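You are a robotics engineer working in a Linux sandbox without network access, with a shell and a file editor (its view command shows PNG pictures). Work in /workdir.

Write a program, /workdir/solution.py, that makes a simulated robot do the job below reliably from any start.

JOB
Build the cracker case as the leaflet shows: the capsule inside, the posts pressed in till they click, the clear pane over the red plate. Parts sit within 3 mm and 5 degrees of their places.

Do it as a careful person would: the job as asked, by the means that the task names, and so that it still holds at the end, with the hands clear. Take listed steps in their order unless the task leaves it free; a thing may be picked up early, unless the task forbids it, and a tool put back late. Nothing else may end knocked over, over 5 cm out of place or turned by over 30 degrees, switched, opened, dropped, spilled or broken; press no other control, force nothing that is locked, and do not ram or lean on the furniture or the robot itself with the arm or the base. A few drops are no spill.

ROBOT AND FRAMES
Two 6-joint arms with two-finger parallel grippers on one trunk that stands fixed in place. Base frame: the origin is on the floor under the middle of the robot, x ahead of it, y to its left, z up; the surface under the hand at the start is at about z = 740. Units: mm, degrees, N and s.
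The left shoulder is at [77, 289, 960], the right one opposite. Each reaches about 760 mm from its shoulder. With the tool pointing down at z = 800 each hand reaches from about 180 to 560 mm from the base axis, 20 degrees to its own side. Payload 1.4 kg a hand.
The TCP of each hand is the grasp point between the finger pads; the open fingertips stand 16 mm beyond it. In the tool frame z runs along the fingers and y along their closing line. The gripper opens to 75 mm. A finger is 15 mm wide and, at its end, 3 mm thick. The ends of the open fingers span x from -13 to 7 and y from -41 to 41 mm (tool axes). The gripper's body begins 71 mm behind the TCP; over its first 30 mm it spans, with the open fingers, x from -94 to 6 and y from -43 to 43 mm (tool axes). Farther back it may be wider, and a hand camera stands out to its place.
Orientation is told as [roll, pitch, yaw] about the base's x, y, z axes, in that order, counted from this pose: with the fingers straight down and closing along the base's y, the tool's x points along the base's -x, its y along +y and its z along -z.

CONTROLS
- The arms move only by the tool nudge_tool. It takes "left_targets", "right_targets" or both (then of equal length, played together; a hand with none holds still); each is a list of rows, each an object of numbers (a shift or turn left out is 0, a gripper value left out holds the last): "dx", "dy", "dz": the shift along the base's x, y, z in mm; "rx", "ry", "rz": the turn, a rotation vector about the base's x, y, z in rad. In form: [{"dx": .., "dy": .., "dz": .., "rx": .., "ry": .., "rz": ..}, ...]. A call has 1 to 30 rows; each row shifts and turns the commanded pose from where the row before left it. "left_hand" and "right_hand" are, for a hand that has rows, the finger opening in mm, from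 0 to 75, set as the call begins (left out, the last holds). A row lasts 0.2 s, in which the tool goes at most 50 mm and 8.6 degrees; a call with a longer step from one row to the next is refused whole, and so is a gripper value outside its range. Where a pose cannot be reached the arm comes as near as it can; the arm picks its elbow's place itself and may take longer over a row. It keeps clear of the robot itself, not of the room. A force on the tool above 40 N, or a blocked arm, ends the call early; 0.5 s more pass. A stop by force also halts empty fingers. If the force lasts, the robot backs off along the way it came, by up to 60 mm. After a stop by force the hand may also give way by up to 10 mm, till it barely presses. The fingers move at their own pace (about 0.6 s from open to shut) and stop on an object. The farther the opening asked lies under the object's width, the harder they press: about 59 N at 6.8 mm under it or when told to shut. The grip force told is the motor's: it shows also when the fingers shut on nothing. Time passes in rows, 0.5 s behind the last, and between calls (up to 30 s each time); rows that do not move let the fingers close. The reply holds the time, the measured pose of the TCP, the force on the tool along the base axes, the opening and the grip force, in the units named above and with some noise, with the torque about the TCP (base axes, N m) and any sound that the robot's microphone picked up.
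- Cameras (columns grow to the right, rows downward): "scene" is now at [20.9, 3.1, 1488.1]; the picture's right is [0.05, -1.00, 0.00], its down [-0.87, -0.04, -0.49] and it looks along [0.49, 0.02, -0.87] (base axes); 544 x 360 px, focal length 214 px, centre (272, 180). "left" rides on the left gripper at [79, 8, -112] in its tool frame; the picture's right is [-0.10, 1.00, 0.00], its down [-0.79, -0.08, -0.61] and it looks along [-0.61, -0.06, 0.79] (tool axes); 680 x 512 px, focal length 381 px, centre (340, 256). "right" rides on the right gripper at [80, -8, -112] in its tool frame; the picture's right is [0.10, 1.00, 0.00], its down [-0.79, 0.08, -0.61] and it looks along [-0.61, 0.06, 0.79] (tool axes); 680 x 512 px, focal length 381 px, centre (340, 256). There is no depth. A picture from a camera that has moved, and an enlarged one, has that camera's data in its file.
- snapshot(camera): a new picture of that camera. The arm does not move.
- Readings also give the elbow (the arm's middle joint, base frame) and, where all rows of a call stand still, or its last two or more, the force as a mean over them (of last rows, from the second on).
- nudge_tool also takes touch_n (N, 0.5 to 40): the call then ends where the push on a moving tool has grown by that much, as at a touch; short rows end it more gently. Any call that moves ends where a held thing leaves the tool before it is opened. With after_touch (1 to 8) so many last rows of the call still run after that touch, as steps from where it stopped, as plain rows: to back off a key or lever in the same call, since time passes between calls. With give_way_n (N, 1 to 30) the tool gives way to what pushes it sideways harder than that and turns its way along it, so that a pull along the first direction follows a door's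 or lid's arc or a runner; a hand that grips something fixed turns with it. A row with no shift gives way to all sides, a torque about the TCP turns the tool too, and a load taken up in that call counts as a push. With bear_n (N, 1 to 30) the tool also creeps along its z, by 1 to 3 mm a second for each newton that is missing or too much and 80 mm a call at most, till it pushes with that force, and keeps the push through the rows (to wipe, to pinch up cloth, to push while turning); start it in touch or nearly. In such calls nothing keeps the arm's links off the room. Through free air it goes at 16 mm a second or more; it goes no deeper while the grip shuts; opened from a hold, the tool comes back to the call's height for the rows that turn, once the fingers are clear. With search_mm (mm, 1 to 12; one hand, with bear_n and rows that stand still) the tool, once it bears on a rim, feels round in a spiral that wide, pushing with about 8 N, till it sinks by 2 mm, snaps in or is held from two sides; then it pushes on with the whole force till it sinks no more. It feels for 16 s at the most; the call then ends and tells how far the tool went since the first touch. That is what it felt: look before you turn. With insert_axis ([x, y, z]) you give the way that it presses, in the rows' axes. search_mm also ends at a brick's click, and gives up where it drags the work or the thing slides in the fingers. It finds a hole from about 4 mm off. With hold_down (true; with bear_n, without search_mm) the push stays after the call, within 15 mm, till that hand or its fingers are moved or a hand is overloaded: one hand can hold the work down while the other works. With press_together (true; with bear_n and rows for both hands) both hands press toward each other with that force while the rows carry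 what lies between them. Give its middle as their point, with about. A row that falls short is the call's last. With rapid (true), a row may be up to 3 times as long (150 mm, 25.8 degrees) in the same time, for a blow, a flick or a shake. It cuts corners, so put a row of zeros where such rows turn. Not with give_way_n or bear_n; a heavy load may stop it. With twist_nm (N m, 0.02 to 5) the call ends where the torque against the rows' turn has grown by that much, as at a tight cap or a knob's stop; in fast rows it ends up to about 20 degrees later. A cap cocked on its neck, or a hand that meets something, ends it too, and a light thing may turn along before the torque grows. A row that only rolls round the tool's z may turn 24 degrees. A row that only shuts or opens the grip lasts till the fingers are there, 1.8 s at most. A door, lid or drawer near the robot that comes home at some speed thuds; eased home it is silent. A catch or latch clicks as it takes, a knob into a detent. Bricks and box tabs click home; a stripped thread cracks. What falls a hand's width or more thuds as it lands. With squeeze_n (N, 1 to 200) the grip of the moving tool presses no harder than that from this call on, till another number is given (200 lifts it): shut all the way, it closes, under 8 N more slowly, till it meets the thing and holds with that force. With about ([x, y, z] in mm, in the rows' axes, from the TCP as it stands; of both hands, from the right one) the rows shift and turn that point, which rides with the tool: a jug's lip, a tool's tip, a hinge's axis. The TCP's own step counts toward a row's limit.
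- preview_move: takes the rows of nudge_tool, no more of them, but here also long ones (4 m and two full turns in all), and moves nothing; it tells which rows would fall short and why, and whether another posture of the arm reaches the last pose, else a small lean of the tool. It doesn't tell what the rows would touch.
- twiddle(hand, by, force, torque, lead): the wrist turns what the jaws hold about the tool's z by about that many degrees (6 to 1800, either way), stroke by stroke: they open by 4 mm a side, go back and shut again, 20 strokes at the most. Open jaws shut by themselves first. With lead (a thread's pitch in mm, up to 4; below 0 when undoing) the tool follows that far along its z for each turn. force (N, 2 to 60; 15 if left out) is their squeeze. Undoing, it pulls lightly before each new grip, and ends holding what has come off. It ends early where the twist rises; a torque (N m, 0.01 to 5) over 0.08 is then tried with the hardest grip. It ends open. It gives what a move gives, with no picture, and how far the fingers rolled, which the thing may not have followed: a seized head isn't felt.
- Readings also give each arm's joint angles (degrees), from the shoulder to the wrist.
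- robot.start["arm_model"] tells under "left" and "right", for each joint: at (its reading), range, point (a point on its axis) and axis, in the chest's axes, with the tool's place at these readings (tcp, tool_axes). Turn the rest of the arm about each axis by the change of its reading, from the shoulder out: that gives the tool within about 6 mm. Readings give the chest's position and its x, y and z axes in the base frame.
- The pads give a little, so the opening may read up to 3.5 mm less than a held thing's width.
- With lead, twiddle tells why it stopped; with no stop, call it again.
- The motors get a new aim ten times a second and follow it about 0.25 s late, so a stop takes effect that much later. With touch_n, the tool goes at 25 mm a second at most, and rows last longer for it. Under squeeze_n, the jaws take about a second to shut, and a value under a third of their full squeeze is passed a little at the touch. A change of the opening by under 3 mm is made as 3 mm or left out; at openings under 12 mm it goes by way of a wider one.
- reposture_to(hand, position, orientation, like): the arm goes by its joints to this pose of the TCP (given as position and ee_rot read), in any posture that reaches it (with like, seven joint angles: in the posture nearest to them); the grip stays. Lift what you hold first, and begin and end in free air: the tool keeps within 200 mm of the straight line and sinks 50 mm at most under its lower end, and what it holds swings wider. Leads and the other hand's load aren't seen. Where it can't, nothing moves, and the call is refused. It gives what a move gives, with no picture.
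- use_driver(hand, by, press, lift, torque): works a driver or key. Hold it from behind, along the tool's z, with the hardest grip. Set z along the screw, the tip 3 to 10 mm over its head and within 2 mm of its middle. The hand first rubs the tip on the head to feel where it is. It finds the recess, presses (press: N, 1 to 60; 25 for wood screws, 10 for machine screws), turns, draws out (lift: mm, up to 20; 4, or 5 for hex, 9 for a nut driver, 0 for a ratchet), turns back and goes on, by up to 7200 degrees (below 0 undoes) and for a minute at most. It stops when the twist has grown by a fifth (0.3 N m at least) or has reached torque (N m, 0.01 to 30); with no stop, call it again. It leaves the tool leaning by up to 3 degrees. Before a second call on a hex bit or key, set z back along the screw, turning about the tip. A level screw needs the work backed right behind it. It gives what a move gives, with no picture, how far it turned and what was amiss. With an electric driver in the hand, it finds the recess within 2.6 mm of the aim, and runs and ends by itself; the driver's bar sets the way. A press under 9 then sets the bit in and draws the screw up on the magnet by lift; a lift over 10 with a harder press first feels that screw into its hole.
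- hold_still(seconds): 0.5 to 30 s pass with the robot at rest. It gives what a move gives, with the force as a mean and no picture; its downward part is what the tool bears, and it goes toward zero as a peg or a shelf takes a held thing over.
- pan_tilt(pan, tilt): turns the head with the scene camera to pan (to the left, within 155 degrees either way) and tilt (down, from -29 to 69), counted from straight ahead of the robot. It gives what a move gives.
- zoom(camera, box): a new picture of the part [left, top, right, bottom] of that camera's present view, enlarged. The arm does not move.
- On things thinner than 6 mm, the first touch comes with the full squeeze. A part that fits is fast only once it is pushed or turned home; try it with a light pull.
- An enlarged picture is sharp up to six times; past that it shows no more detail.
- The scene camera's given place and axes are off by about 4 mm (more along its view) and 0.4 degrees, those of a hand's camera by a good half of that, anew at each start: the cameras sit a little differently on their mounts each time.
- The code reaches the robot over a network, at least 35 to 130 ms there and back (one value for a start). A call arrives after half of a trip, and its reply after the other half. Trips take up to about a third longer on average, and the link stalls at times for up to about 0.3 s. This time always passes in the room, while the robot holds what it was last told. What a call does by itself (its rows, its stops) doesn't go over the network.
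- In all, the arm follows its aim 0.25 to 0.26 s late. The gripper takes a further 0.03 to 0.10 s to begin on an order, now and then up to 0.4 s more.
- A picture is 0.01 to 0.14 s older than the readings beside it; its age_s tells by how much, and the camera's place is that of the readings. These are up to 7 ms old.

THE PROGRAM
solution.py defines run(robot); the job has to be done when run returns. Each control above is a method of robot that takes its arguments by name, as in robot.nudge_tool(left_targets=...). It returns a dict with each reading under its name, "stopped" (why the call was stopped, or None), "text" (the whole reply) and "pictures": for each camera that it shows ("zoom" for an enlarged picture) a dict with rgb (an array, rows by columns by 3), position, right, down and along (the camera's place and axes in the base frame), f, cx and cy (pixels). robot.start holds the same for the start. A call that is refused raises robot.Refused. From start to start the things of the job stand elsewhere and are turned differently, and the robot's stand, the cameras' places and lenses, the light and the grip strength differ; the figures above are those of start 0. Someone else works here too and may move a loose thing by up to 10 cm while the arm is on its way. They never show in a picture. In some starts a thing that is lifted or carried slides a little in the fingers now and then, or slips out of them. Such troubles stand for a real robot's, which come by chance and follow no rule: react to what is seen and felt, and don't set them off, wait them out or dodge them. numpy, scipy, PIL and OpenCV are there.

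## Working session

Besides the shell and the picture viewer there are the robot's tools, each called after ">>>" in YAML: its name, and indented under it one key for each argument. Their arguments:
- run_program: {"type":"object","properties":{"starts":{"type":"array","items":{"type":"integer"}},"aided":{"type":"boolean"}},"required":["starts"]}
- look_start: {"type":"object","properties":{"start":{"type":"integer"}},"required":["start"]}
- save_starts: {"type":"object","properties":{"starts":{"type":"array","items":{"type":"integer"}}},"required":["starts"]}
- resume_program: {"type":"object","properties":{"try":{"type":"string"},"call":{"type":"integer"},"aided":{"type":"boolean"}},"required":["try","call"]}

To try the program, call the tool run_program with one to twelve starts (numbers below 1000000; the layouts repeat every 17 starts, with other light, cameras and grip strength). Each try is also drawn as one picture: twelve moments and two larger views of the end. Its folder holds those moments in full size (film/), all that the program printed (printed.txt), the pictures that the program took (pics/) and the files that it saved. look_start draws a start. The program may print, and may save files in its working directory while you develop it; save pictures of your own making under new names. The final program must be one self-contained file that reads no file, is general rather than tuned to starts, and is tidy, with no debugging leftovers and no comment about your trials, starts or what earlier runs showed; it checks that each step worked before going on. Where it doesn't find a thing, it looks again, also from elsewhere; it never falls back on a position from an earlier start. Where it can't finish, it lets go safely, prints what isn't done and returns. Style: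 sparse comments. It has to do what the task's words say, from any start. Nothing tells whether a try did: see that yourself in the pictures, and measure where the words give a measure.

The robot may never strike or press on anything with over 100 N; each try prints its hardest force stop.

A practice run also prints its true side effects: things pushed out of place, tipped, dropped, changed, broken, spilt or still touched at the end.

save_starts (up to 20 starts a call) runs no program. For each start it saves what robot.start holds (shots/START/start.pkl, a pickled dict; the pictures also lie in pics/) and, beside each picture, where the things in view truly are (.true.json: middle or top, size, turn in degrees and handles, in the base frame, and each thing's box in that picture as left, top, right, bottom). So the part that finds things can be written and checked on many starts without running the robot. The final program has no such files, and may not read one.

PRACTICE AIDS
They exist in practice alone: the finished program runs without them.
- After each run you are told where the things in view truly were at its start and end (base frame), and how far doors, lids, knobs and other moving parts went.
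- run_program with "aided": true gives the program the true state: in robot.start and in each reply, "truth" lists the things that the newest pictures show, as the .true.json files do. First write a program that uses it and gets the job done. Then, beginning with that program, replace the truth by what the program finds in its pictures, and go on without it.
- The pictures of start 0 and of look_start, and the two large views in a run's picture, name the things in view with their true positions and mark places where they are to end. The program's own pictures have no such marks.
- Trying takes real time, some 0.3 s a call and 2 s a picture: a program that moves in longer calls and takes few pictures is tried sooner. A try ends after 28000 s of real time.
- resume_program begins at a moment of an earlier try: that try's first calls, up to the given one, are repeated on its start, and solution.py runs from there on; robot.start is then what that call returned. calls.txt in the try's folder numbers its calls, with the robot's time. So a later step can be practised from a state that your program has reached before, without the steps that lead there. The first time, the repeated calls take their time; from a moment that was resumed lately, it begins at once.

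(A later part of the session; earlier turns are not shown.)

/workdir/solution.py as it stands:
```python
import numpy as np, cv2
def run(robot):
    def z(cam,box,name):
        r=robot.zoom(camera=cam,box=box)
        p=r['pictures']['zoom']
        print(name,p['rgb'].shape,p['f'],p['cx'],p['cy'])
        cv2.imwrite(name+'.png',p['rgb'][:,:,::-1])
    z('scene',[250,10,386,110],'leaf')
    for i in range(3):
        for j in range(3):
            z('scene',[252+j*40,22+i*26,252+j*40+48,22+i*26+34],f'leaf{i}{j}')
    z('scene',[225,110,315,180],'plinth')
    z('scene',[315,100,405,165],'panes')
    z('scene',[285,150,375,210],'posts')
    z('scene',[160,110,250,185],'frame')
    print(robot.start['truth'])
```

>>> run_program:
  starts: [6]
  aided: true

```text
start 6: the program ran to its end; ended at 1 s after 14 calls; force stops 0; side effects: none; picture: runs/002_start6/film.png
truly, at the start (base frame, mm): case plinth middle [435.0, 135.0, 755.0], turned 177.0 degrees; blue pane middle [580.0, -180.0, 814.0], turned -101.0 degrees; blue pane middle [448.0, -154.0, 814.0], turned -101.0 degrees; blue pane middle [536.0, -171.0, 814.0], turned -101.0 degrees; clear pane middle [492.0, -163.0, 814.0], turned -101.0 degrees; drying capsule middle [553.0, -37.0, 756.0], turned -91.0 degrees; top frame middle [382.0, 351.0, 750.0], turned -97.0 degrees; case lid middle [560.0, 411.0, 758.0], turned 174.0 degrees; slotted post middle [325.0, -7.0, 820.0], turned -82.0 degrees; slotted post middle [332.0, -58.0, 820.0], turned -82.0 degrees; slotted post middle [339.0, -110.0, 820.0], turned -82.0 degrees; slotted post middle [346.0, -161.0, 820.0], turned -82.0 degrees; white cracker box left lid wing middle [335.0, -417.0, 741.0], turned to 0.0 degrees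 (shut 90.0, open 0.0); white cracker box left back ear middle [325.0, -521.0, 741.0], turned to 0.0 degrees (shut 90.0, open 0.0); white cracker box lid middle [445.0, -420.0, 741.0], turned to 0.0 degrees (shut 90.0, open 0.0); white cracker box back wall middle [445.0, -521.0, 741.0], turned to -0.0 degrees (shut 90.0, open 0.0)
truly, at the end (base frame, mm): case plinth middle [435.0, 135.0, 755.0], turned 177.0 degrees; blue pane middle [580.0, -180.0, 814.0], turned -101.0 degrees; blue pane middle [448.0, -154.0, 814.0], turned -101.0 degrees; blue pane middle [536.0, -171.0, 814.0], turned -101.0 degrees; clear pane middle [492.0, -163.0, 814.0], turned -101.0 degrees; drying capsule middle [553.0, -37.0, 756.0], turned -91.0 degrees; top frame middle [382.0, 351.0, 750.0], turned -97.0 degrees; case lid middle [560.0, 411.0, 758.0], turned 174.0 degrees; slotted post middle [325.0, -7.0, 820.0], turned -82.0 degrees; slotted post middle [332.0, -58.0, 820.0], turned -82.0 degrees; slotted post middle [339.0, -110.0, 820.0], turned -82.0 degrees; slotted post middle [346.0, -161.0, 820.0], turned -82.0 degrees; white cracker box left lid wing middle [335.0, -417.0, 741.0], turned to 0.0 degrees (shut 90.0, open 0.0); white cracker box left back ear middle [325.0, -521.0, 741.0], turned to 0.0 degrees (shut 90.0, open 0.0); white cracker box lid middle [445.0, -420.0, 741.0], turned to 0.0 degrees (shut 90.0, open 0.0); white cracker box back wall middle [445.0, -521.0, 741.0], turned to -0.0 degrees (shut 90.0, open 0.0)
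truly, parts that move: white cracker box left lid wing turns from 90 (shut) to 0 (open) degrees: 0 at the start, 0 to 0 on the way, 0 at the end; white cracker box left back ear turns from 90 (shut) to 0 (open) degrees: 0 at the start, 0 to 0 on the way, 0 at the end; white cracker box lid turns from 90 (shut) to 0 (open) degrees: 0 at the start, 0 to 0 on the way, 0 at the end; white cracker box back wall turns from 90 (shut) to 0 (open) degrees: -0 at the start, -0 to -0 on the way, -0 at the end
35.0, 755.0], 'size': [180.0, 182.0, 31.0], 'yaw': 177.0, 'tilt': 0, 'foot_top_z': [740.0, 771.0]}, {'name': 'blue pane', 'centre': [580.0, -180.0, 814.0], 'size': [128.0, 3.0, 128.0], 'yaw': -101.0, 'tilt': 0, 'foot_top_z': [750.0, 878.0]}, {'name': 'blue pane', 'centre': [448.0, -154.0, 814.0], 'size': [128.0, 3.0, 128.0], 'yaw': -101.0, 'tilt': 0, 'foot_top_z': [750.0, 878.0]}, {'name': 'blue pane', 'centre': [536.0, -171.0, 814.0], 'size': [128.0, 3.0, 128.0], 'yaw': -101.0, 'tilt': 0, 'foot_top_z': [750.0, 878.0]}, {'name': 'clear pane', 'centre': [492.0, -163.0, 814.0], 'size': [128.0, 3.0, 128.0], 'yaw': -101.0, 'tilt': 0, 'foot_top_z': [750.0, 878.0]}, {'name': 'drying capsule', 'centre': [553.0, -37.0, 756.0], 'size': [41.0, 41.0, 32.0], 'yaw': -91.0, 'tilt': 0, 'foot_top_z': [740.0, 772.0]}, {'name': 'top frame', 'centre': [382.0, 351.0, 750.0], 'size': [172.0, 172.0, 20.0], 'yaw': -97.0, 'tilt': 0, 'foot_top_z': [740.0, 760.0]}, {'name': 'case lid', 'centre': [560.0, 411.0, 758.0], 'size': [118.0, 118.0, 37.0], 'yaw': 174.0, 'tilt': 0, 'foot_top_z': [740.0, 777.0]}, {'name': 'slotted post', 'centre': [325.0, -7.0, 820.0], 'size': [20.0, 20.0, 144.0], 'yaw': -82.0, 'tilt': 0, 'foot_top_z': [748.0, 892.0]}, {'name': 'slotted post', 'centre': [332.0, -58.0, 820.0], 'size':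 [20.0, 20.0, 144.0], 'yaw': -82.0, 'tilt': 0, 'foot_top_z': [748.0, 892.0]}, {'name': 'slotted post', 'centre': [339.0, -110.0, 820.0], 'size': [20.0, 20.0, 144.0], 'yaw': -82.0, 'tilt': 0, 'foot_top_z': [748.0, 892.0]}, {'name': 'slotted post', 'centre': [346.0, -161.0, 820.0], 'size': [20.0, 20.0, 144.0], 'yaw': -82.0, 'tilt': 0, 'foot_top_z': [748.0, 892.0]}, {'name': 'white cracker box left lid wing', 'centre': [335.0, -417.0, 741.0], 'handles': [[321.0, -406.0, 741.0]], 'moves': 'turns', 'axis': [0.0, 1.0, 0.0], 'pivot': [353.0, -420.0, 741.0], 'now': 0.0, 'shut_open': [90.0, 0.0]}, {'name': 'white cracker box left back ear', 'centre': [325.0, -521.0, 741.0], 'handles': [[334.0, -501.0, 741.0]], 'moves': 'turns', 'axis': [1.0, 0.0, 0.0], 'pivot': [324.0, -548.0, 741.0], 'now': 0.0, 'shut_open': [90.0, 0.0]}, {'name': 'white cracker box lid', 'centre': [445.0, -420.0, 741.0], 'moves': 'turns', 'axis': [1.0, 0.0, 0.0], 'pivot': [445.0, -497.0, 741.0], 'now': 0.0, 'shut_open': [90.0, 0.0]}, {'name': 'white cracker box back wall', 'centre': [445.0, -521.0, 741.0], 'moves': 'turns', 'axis': [1.0, 0.0, 0.0], 'pivot': [445.0, -545.0, 741.0], 'now': -0.0, 'shut_open': [90.0, 0.0]}]
```

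```bash
cd /workdir; ls runs/002_start6 runs/002_start6/*/; head -14 runs/002_start6/printed.txt; cat runs/002_start6/calls.txt
```

```text
runs/002_start6:
calls.txt
film
film.png
frame.png
leaf.png
leaf00.png
leaf01.png
leaf02.png
leaf10.png
leaf11.png
leaf12.png
leaf20.png
leaf21.png
leaf22.png
panes.png
pics
plinth.png
posts.png
printed.txt
solution.py

runs/002_start6/film/:
00_0s.png
01_0s.png
02_0s.png
03_0s.png
04_0s.png
05_0s.png
06_1s.png
07_1s.png
08_1s.png
09_1s.png
10_1s.png
11_1s.png

runs/002_start6/pics/:
000_left.json
000_left.png
000_right.json
000_right.png
000_scene.json
000_scene.png
001_zoom.json
001_zoom.png
002_zoom.json
002_zoom.png
003_zoom.json
003_zoom.png
004_zoom.json
004_zoom.png
005_zoom.json
005_zoom.png
006_zoom.json
006_zoom.png
007_zoom.json
007_zoom.png
008_zoom.json
008_zoom.png
009_zoom.json
009_zoom.png
010_zoom.json
010_zoom.png
011_zoom.json
011_zoom.png
012_zoom.json
012_zoom.png
013_zoom.json
013_zoom.png
014_zoom.json
014_zoom.png
leaf (360, 544, 3) 803.3 106.4 612.0
leaf00 (360, 544, 3) 2362.6 229.6 1672.9
leaf01 (360, 544, 3) 2362.6 -193.9 1672.9
leaf02 (360, 544, 3) 2362.6 -617.4 1672.9
leaf10 (360, 544, 3) 2362.6 229.6 1397.6
leaf11 (360, 544, 3) 2362.6 -193.9 1397.6
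leaf12 (360, 544, 3) 2362.6 -617.4 1397.6
leaf20 (360, 544, 3) 2362.6 229.6 1122.4
leaf21 (360, 544, 3) 2362.6 -193.9 1122.4
leaf22 (360, 544, 3) 2362.6 -617.4 1122.4
plinth (360, 544, 3) 1147.5 282.3 360.0
panes (360, 544, 3) 1235.8 -215.4 443.1
posts (360, 544, 3) 1338.8 -76.0 180.0
frame (360, 544, 3) 1071.0 593.6 336.0
1 0.0 s zoom
2 0.1 s zoom
3 0.2 s zoom
4 0.2 s zoom
5 0.3 s zoom
6 0.3 s zoom
7 0.4 s zoom
8 0.5 s zoom
9 0.5 s zoom
10 0.6 s zoom
11 0.6 s zoom
12 0.7 s zoom
13 0.7 s zoom
14 0.8 s zoom
```

View /workdir/runs/002_start6/leaf.png

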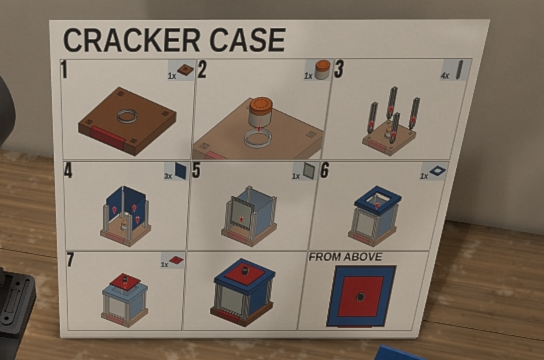

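View /workdir/runs/002_start6/film.png

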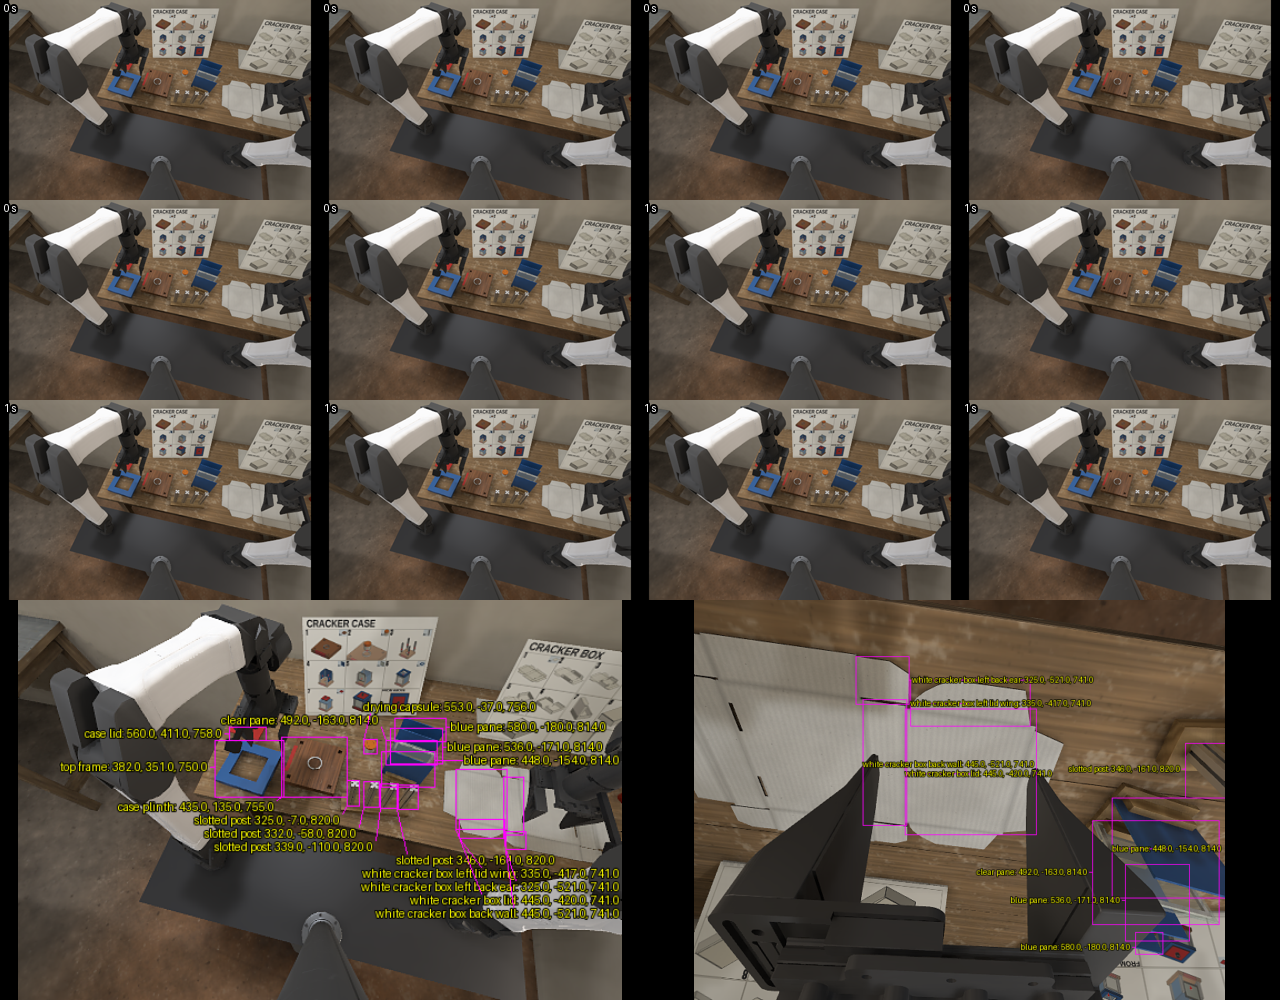

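```bash
cd /workdir/runs/002_start6; python3 -c "
import cv2,numpy as np
cv2.imwrite('/workdir/pics/a.png',np.vstack([np.hstack([cv2.imread(f'leaf{i}{j}.png') for j in range(3)]) for i in range(3)]))
cv2.imwrite('/workdir/pics/b.png',cv2.resize(np.vstack([np.hstack([cv2.imread(n+'.png') for n in r]) for r in (('plinth','panes'),('posts','frame'))]),None,fx=1.4,fy=1.4,interpolation=cv2.INTER_CUBIC))
"
```

```text
(no output)
```

View /workdir/pics/a.png

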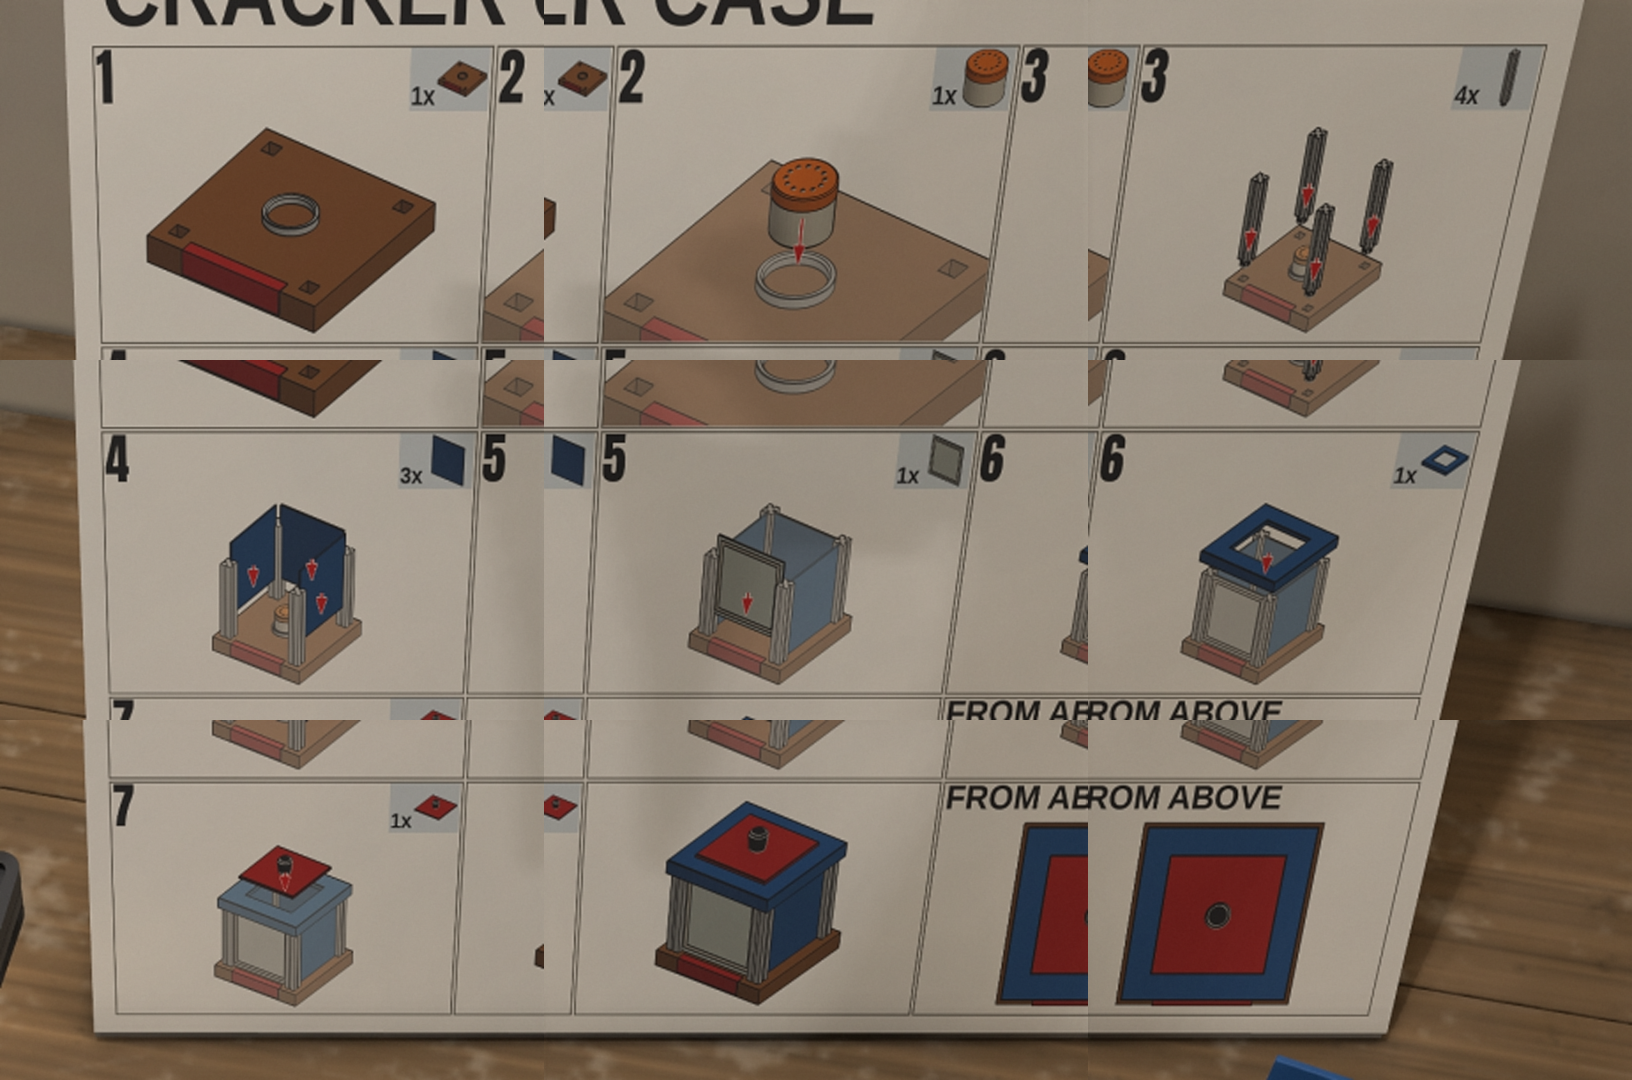

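View /workdir/pics/b.png

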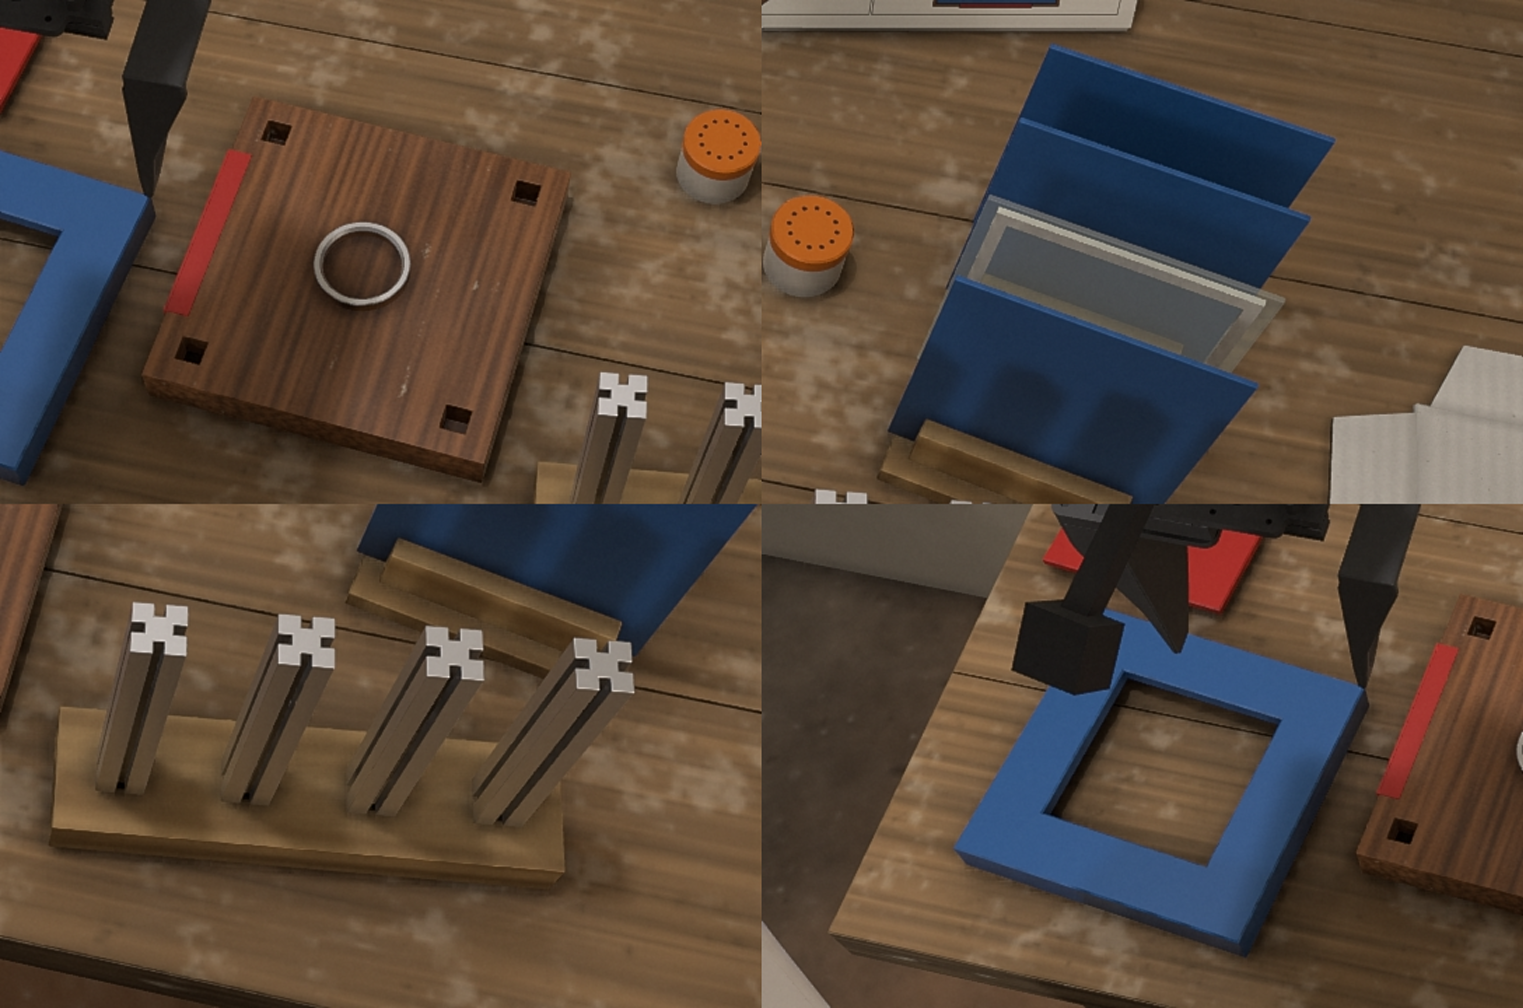

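```bash
cd /workdir; cat > chk.py <<'E'
import pickle,json,numpy as np,cv2
from scipy.spatial.transform import Rotation as Ro
from scipy.optimize import least_squares
def corners(t):
    s=np.array(t['size'])/2; R=Ro.from_euler('z',t['yaw'],degrees=True).as_matrix()
    return np.array([[a,b,c] for a in(-1,1) for b in(-1,1) for c in (-1,1)])*s@R.T+t['centre']
for s in range(17):
    d=pickle.load(open(f'shots/{s}/start.pkl','rb'))
    for cam in ('left',):
        p=d['pictures'][cam]
        R=np.array([p['right'],p['down'],p['along']]).T; c=np.array(p['position'])
        T=[t for t in json.load(open(f'shots/{s}/pics/000_{cam}.true.json'))['things'] if 'size' in t]
        out=[]
        for t in T:
            q=(corners(t)-c)@R; u=q[:,:2]/q[:,2:]*p['f']+[p['cx'],p['cy']]
            out.append((t['name'],np.round(np.r_[u.min(0),u.max(0)]-t['box']).tolist()))
        print(s,[o for o in out if o[0] in('top frame','case plinth','drying capsule')])
print(p.keys())
E
python3 chk.py
```

```text
Traceback (most recent call last):
  File "/workdir/chk.py", line 16, in <module>
    out.append((t['name'],np.round(np.r_[u.min(0),u.max(0)]-t['box']).tolist()))
                                                            ~^^^^^^^
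KeyError: 'box'
```

```bash
cd /workdir; sed -i "s/if 'size' in t\]/if 'size' in t and 'box' in t]/" chk.py; python3 chk.py
```

```text
0 [('case plinth', [11.0, 3.0, 10.0, 5.0]), ('drying capsule', [-5.0, -1.0, 16.0, 11.0]), ('top frame', [7.0, -3.0, 10.0, 6.0])]
1 [('case plinth', [6.0, -2.0, 10.0, 3.0]), ('drying capsule', [-1.0, -2.0, 6.0, 13.0]), ('top frame', [6.0, -39.0, 74.0, -3.0])]
2 [('case plinth', [12.0, -4.0, 6.0, -2.0]), ('drying capsule', [-1.0, -23.0, 30.0, 0.0]), ('top frame', [16.0, 18.0, 18.0, 1.0])]
3 [('case plinth', [15.0, 1.0, 10.0, 5.0]), ('drying capsule', [20.0, -3.0, 25.0, -1.0]), ('top frame', [21.0, 13.0, 26.0, 5.0])]
4 [('case plinth', [14.0, -5.0, 14.0, 2.0]), ('drying capsule', [8.0, -6.0, 18.0, 0.0]), ('top frame', [14.0, -2.0, 23.0, -0.0])]
5 [('case plinth', [6.0, 8.0, 8.0, 14.0]), ('drying capsule', [-2.0, 3.0, 12.0, 19.0]), ('top frame', [4.0, -16.0, 33.0, 6.0])]
6 [('case plinth', [8.0, 18.0, 5.0, 21.0]), ('drying capsule', [2.0, 14.0, 12.0, 17.0]), ('top frame', [3.0, 19.0, -6.0, 16.0])]
7 [('case plinth', [-3.0, 3.0, 2.0, 18.0]), ('drying capsule', [-8.0, 5.0, 1.0, 11.0]), ('top frame', [-3.0, -13.0, 7.0, 1.0])]
8 [('case plinth', [10.0, -2.0, 7.0, 1.0]), ('drying capsule', [-27.0, -11.0, 10.0, -0.0]), ('top frame', [18.0, 10.0, 22.0, 3.0])]
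9 [('case plinth', [10.0, 6.0, 9.0, 20.0]), ('drying capsule', [3.0, 5.0, 13.0, 12.0]), ('top frame', [4.0, 9.0, -2.0, 8.0])]
10 [('case plinth', [-10.0, 12.0, -1.0, 19.0]), ('drying capsule', [-14.0, 3.0, 4.0, 17.0]), ('top frame', [-6.0, 5.0, -9.0, 12.0])]
11 [('case plinth', [2.0, 1.0, 7.0, 8.0]), ('top frame', [4.0, -8.0, 0.0, -4.0])]
12 [('case plinth', [6.0, 6.0, -1.0, 11.0]), ('drying capsule', [11.0, -6.0, 22.0, -3.0]), ('top frame', [14.0, 33.0, 14.0, 17.0])]
13 [('case plinth', [-12.0, -3.0, -13.0, -1.0]), ('drying capsule', [-21.0, -6.0, -11.0, 2.0]), ('top frame', [-6.0, 13.0, -10.0, 9.0])]
14 [('case plinth', [0.0, -10.0, 12.0, 5.0]), ('drying capsule', [-12.0, -3.0, 4.0, 7.0]), ('top frame', [-2.0, -33.0, 5.0, -12.0])]
15 [('case plinth', [-13.0, 9.0, -3.0, 17.0]), ('drying capsule', [-9.0, 2.0, 9.0, 21.0]), ('top frame', [-3.0, 17.0, -11.0, 13.0])]
16 [('case plinth', [17.0, 0.0, 19.0, 22.0]), ('drying capsule', [-2.0, -11.0, 21.0, 14.0]), ('top frame', [16.0, -84.0, 41.0, -9.0])]
dict_keys(['position', 'right', 'down', 'along', 'f', 'cx', 'cy', 'age_s', 'rgb'])
```

```bash
cd /workdir; cat > kin0.py <<'E'
import pickle,numpy as np
from scipy.spatial.transform import Rotation as Ro
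def fk(m,q):
    R=np.eye(3);t=np.zeros(3);pts=[];ax=[]
    for p,a,q0,qq in zip(m['point'],m['axis'],m['at'],q):
        p=np.array(p);a=np.array(a)
        pts.append(R@p+t);ax.append(R@a)
        if not a.any(): continue
        r=Ro.from_rotvec(a/np.linalg.norm(a)*np.radians(qq-q0)).as_matrix()
        t=t+R@(p-r@p);R=R@r
    return R@m['tcp']+t,R@np.array(m['tool_axes']).T,np.array(pts),np.array(ax)
np.set_printoptions(precision=2,suppress=True)
if __name__=='__main__':
  for s in (0,6):
    d=pickle.load(open(f'shots/{s}/start.pkl','rb'))
    for h in('left','right'):
        for a in fk(d['arm_model'][h],[0,0,0,90,90,90,0]): print(a)
        print()
E
python3 kin0.py
```

```text
[281.07 299.97  83.74]
[[-1. -0. -0.]
 [ 0.  1. -0.]
 [ 0. -0. -1.]]
[[ 60.   300.   -40.9 ]
 [ 79.98 299.97   0.  ]
 [ 79.98 299.97   0.  ]
 [ 80.08 299.96 264.  ]
 [325.07 299.99 323.96]
 [364.49 299.99 250.02]
 [325.01 299.98 214.66]]
[[ 0.  0. -1.]
 [-0.  1.  0.]
 [ 0.  0.  0.]
 [-0.  1. -0.]
 [-0.  1. -0.]
 [ 1.  0. -0.]
 [ 0.  0.  1.]]

[ 281.01 -299.93   83.75]
[[-1.  0.  0.]
 [ 0.  1.  0.]
 [-0.  0. -1.]]
[[  60.   -300.    -40.9 ]
 [  80.02 -300.01    0.  ]
 [  80.02 -300.01    0.  ]
 [  79.97 -299.95  263.99]
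 [ 324.99 -299.99  323.99]
 [ 364.52 -299.99  249.99]
 [ 325.04 -300.02  214.69]]
[[ 0.  0.  1.]
 [-0.  1.  0.]
 [ 0.  0.  0.]
 [-0.  1. -0.]
 [-0.  1. -0.]
 [-1. -0. -0.]
 [ 0.  0. -1.]]

[280.95 300.02  83.68]
[[-1.  0.  0.]
 [ 0.  1.  0.]
 [-0. -0. -1.]]
[[ 60.   300.   -40.9 ]
 [ 79.98 299.97   0.  ]
 [ 79.98 299.97   0.  ]
 [ 80.04 299.94 264.  ]
 [324.97 299.96 323.99]
 [364.5  299.99 250.04]
 [325.03 300.03 214.69]]
[[ 0.  0. -1.]
 [ 0.  1.  0.]
 [ 0.  0.  0.]
 [ 0.  1.  0.]
 [ 0.  1.  0.]
 [ 1. -0.  0.]
 [-0. -0.  1.]]

[ 281.07 -299.95   83.72]
[[-1. -0.  0.]
 [-0.  1. -0.]
 [-0. -0. -1.]]
[[  60.   -300.    -40.9 ]
 [  79.96 -299.95    0.  ]
 [  79.96 -299.95    0.  ]
 [  80.   -299.94  264.04]
 [ 324.95 -299.96  323.97]
 [ 364.47 -299.98  250.  ]
 [ 325.06 -299.97  214.77]]
[[ 0.  0.  1.]
 [-0.  1.  0.]
 [ 0.  0.  0.]
 [-0.  1. -0.]
 [-0.  1. -0.]
 [-1. -0. -0.]
 [ 0. -0. -1.]]
```

```bash
cd /workdir; mkdir -p src; cat > src/dev0.py <<'E'
import numpy as np, cv2, pickle, time
from scipy.spatial.transform import Rotation as Ro
DOWN=np.diag([-1.,1,-1])
def rot(rpy): return Ro.from_euler('xyz',rpy,degrees=True).as_matrix()@DOWN
def tool(yaw,tilt,roll=0): return Ro.from_euler('z',yaw,degrees=True).as_matrix()@Ro.from_euler('y',-tilt,degrees=True).as_matrix()@Ro.from_euler('x',roll,degrees=True).as_matrix()@DOWN
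class D:
    def __init__(s,robot):
        s.robot=robot; s.r=robot.start; s.log=[]; s.pics={}
        s.cmd={h:s.pose(h) for h in('left','right')}
    def pose(s,h): return np.array(s.r[h+'_position']),rot(s.r[h+'_ee_rot'])
    def go(s,h,p,R,step=40,still=0,**kw):
        p0,R0=s.cmd[h]; d=np.array(p)-p0; w=Ro.from_matrix(R@R0.T).as_rotvec()
        n=int(max(1,np.ceil(np.linalg.norm(d)/step),np.ceil(np.degrees(np.linalg.norm(w))/7)))
        rows=[dict(zip(('dx','dy','dz','rx','ry','rz'),map(float,np.r_[d,w]/n)))]*n+[{'dx':0}]*still
        s.r=s.robot.nudge_tool(**{h+'_targets':rows},**kw); s.cmd[h]=(np.array(p,float),R)
        s.show(h); return s.r
    def show(s,h):
        p,R=s.pose(h); pc,Rc=s.cmd[h]
        print(h[0],s.r['time_s'],'cmd',np.round(pc,1),'err',np.round(p-pc,1),np.round(np.degrees(Ro.from_matrix(R@Rc.T).as_rotvec()),1),'F',s.r[h+'_force'],'q',s.r[h+'_joint angles'],s.r['stopped'],list(s.r.get('pictures',{})))
        s.log.append((h,pc,Rc,{k:v for k,v in s.r.items() if k!='pictures'}))
    def pic(s,cam,name,box=None):
        r=s.robot.snapshot(camera=cam) if box is None else s.robot.zoom(camera=cam,box=[int(b) for b in box])
        p=dict(r['pictures'][cam if box is None else 'zoom']); p['reply']={k:v for k,v in r.items() if k!='pictures'}; p['cam']=cam
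        s.pics[name]=p; cv2.imwrite('v_'+name+'.png',p['rgb'][:,:,::-1]); return p
    def save(s): pickle.dump((s.log,s.pics),open('data.pkl','wb'))
E
cat src/dev0.py > solution.py; cat >> solution.py <<'E'
def run(robot):
    import os; print(os.getcwd())
    d=D(robot)
    d.go('left',[324,330,1000],tool(0,0))
    print(d.r['text'])
    d.go('right',[330,-200,1020],tool(20,10))
    d.go('right',[420,0,960],tool(40,25))
    for i in range(2): d.go('right',*d.cmd['right'])
    for ax in range(3):
        for sg in (1,-1):
            for i in range(6):
                p,R=d.cmd['right']; p=p.copy(); p[ax]+=sg*1.0
                d.go('right',p,R)
    for ax in range(3):
        for sg in (1,-1):
            for i in range(4):
                p,R=d.cmd['right']; w=np.zeros(3); w[ax]=sg*np.radians(.5)
                d.go('right',p,Ro.from_rotvec(w).as_matrix()@R)
    d.pic('right','r0'); d.pic('scene','s0')
    d.go('right',[450,110,900],tool(45,25)); d.pic('right','r1')
    d.pic('scene','s1')
    print(robot.preview_move(right_targets=[{'dx':200}])['text'])
    d.save()
E
```

```text
(no output)
```

>>> run_program:
  starts: [6]

```text
start 6: the program ran to its end; ended at 53 s after 71 calls; force stops 0; side effects: none; picture: runs/003_start6/film.png
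truly, at the start (base frame, mm): case plinth middle [435.0, 135.0, 755.0], turned 177.0 degrees; blue pane middle [580.0, -180.0, 814.0], turned -101.0 degrees; blue pane middle [448.0, -154.0, 814.0], turned -101.0 degrees; blue pane middle [536.0, -171.0, 814.0], turned -101.0 degrees; clear pane middle [492.0, -163.0, 814.0], turned -101.0 degrees; drying capsule middle [553.0, -37.0, 756.0], turned -91.0 degrees; top frame middle [382.0, 351.0, 750.0], turned -97.0 degrees; case lid middle [560.0, 411.0, 758.0], turned 174.0 degrees; slotted post middle [325.0, -7.0, 820.0], turned -82.0 degrees; slotted post middle [332.0, -58.0, 820.0], turned -82.0 degrees; slotted post middle [339.0, -110.0, 820.0], turned -82.0 degrees; slotted post middle [346.0, -161.0, 820.0], turned -82.0 degrees; white cracker box left lid wing middle [335.0, -417.0, 741.0], turned to 0.0 degrees (shut 90.0, open 0.0); white cracker box left back ear middle [325.0, -521.0, 741.0], turned to 0.0 degrees (shut 90.0, open 0.0); white cracker box lid middle [445.0, -420.0, 741.0], turned to 0.0 degrees (shut 90.0, open 0.0); white cracker box back wall middle [445.0, -521.0, 741.0], turned to -0.0 degrees (shut 90.0, open 0.0)
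truly, at the end (base frame, mm): case plinth middle [435.0, 135.0, 755.0], turned 177.0 degrees; blue pane middle [580.0, -180.0, 814.0], turned -101.0 degrees; blue pane middle [448.0, -154.0, 814.0], turned -101.0 degrees; blue pane middle [536.0, -171.0, 814.0], turned -101.0 degrees; clear pane middle [492.0, -163.0, 814.0], turned -101.0 degrees; drying capsule middle [553.0, -37.0, 756.0], turned -91.0 degrees; top frame middle [382.0, 351.0, 750.0], turned -97.0 degrees; case lid middle [560.0, 411.0, 758.0], turned 174.0 degrees; slotted post middle [325.0, -7.0, 820.0], turned -82.0 degrees; slotted post middle [332.0, -58.0, 820.0], turned -82.0 degrees; slotted post middle [339.0, -110.0, 820.0], turned -82.0 degrees; post holder middle [335.0, -84.0, 751.0], turned -82.0 degrees; pane holder middle [514.0, -167.0, 757.0], turned -101.0 degrees; leaflet middle [790.0, 38.0, 873.0], turned -77.0 degrees
truly, parts that move: white cracker box left lid wing turns from 90 (shut) to 0 (open) degrees: 0 at the start, 0 to 0 on the way, 0 at the end; white cracker box left back ear turns from 90 (shut) to 0 (open) degrees: 0 at the start, 0 to 0 on the way, 0 at the end; white cracker box lid turns from 90 (shut) to 0 (open) degrees: 0 at the start, 0 to 0 on the way, 0 at the end; white cracker box back wall turns from 90 (shut) to 0 (open) degrees: -0 at the start, -0 to -0 on the way, -0 at the end; white cracker box lid flap turns from 90 (shut) to 0 (open) degrees: 0 at the start, 0 to 0 on the way, 0 at the end
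0.0] None []
r 40.3 cmd [420.   0. 960.] err [-0.3  1.1  2.2] [ 0.4 -0.1 -0. ] F [-3.1, -2.0, -1.6] q [39.7, 31.0, 0.0, 70.0, 54.1, 89.4, 0.0] None []
r 41.1 cmd [420.   0. 960.] err [0.4 0.6 2.3] [ 0.6 -0.5 -0.2] F [-0.1, -0.7, -0.1] q [39.6, 30.9, 0.0, 70.0, 54.1, 89.3, 0.0] None []
r 41.8 cmd [420.   0. 960.] err [0.1 0.4 2.6] [ 0.3 -0.6 -0.1] F [-1.1, 0.1, 0.7] q [39.5, 31.4, 0.0, 69.2, 54.9, 89.1, 0.0] None []
r 42.6 cmd [420.   0. 960.] err [-0.7  0.5  1.9] [ 0.1 -0.6 -0. ] F [-2.7, -1.7, -0.9] q [39.5, 31.8, 0.0, 68.6, 55.6, 89.0, 0.1] None []
r 43.3 cmd [420.   0. 960.] err [0.  0.7 2.3] [ 0.3 -0.4 -0.1] F [1.1, 1.3, 2.2] q [39.5, 31.7, 0.0, 68.7, 55.3, 89.0, 0.0] None []
r 44.1 cmd [420.   0. 960.] err [-0.2  0.8  0. ] [ 0.2  0.2 -0.1] F [1.2, 1.1, 1.4] q [39.5, 31.7, 0.0, 69.2, 54.9, 89.0, 0.0] None []
r 44.8 cmd [420.   0. 960.] err [-1.1  0.6 -2.9] [-0.2  0.5 -0.1] F [3.8, 4.3, 1.4] q [39.7, 31.6, 0.0, 70.1, 54.3, 89.4, 0.0] None []
r 45.6 cmd [420.   0. 960.] err [-0.4  0.2 -5.1] [-0.2  0.8 -0.1] F [2.6, 1.8, 1.1] q [39.7, 31.5, 0.0, 70.6, 53.7, 89.6, 0.0] None []
r 46.5 cmd [420.   0. 960.] err [-0.8 -0.1 -5.2] [-0.2  0.7 -0.3] F [-0.3, 0.7, 0.1] q [39.7, 31.3, 0.0, 71.0, 53.5, 89.6, -0.3] None []
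r 47.2 cmd [420.   0. 960.] err [-0.9 -0.2 -4.8] [-0.3  0.6 -0.6] F [2.4, 1.8, 0.9] q [39.8, 31.2, 0.0, 71.1, 53.3, 89.5, -0.5] None []
r 48.0 cmd [420.   0. 960.] err [-0.8 -0.7 -4.7] [-0.5  0.5 -0.5] F [0.0, 0.7, 0.5] q [39.7, 31.2, 0.0, 71.1, 53.5, 89.4, -1.2] None []
r 48.7 cmd [420.   0. 960.] err [ 0.9 -0.1 -4.9] [-0.2  0.1 -0.4] F [1.7, 2.4, 1.3] q [39.6, 31.1, 0.0, 71.4, 52.7, 89.2, -1.8] None []
r 49.5 cmd [420.   0. 960.] err [ 0.5  0.1 -5. ] [-0.3  0.1  0. ] F [1.9, 1.2, -0.7] q [39.7, 31.1, 0.0, 71.4, 52.8, 89.4, -1.7] None []
r 50.2 cmd [420.   0. 960.] err [-0.2 -0.9 -5.5] [-0.4  0.5  0.1] F [0.5, -0.2, -0.3] q [39.6, 31.1, 0.0, 71.4, 53.1, 89.3, -1.4] None []
r 51.0 cmd [420.   0. 960.] err [-0.7 -0.9 -5.6] [-0.5  0.5  0.3] F [-1.4, -2.1, -1.0] q [39.8, 31.1, 0.0, 71.4, 53.2, 89.7, -1.0] None []
r 51.7 cmd [420.   0. 960.] err [-1.  -0.6 -5.2] [-0.4  0.5  0.7] F [1.8, 2.5, 0.2] q [39.8, 31.1, 0.0, 71.4, 53.2, 89.6, -0.8] None []
r 53.2 cmd [450. 110. 900.] err [-2.8 -4.3 -2.9] [-0.6  0.7  0. ] F [4.0, 3.5, 0.2] q [46.4, 64.1, 0.0, 26.2, 65.7, 90.5, 1.3] None []
right hand would fall short: row 1 (row 1: the arm can't take that pose from this posture; short by 195.0 mm and 0.0 degrees; no clear posture reaches the last pose from here)
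```

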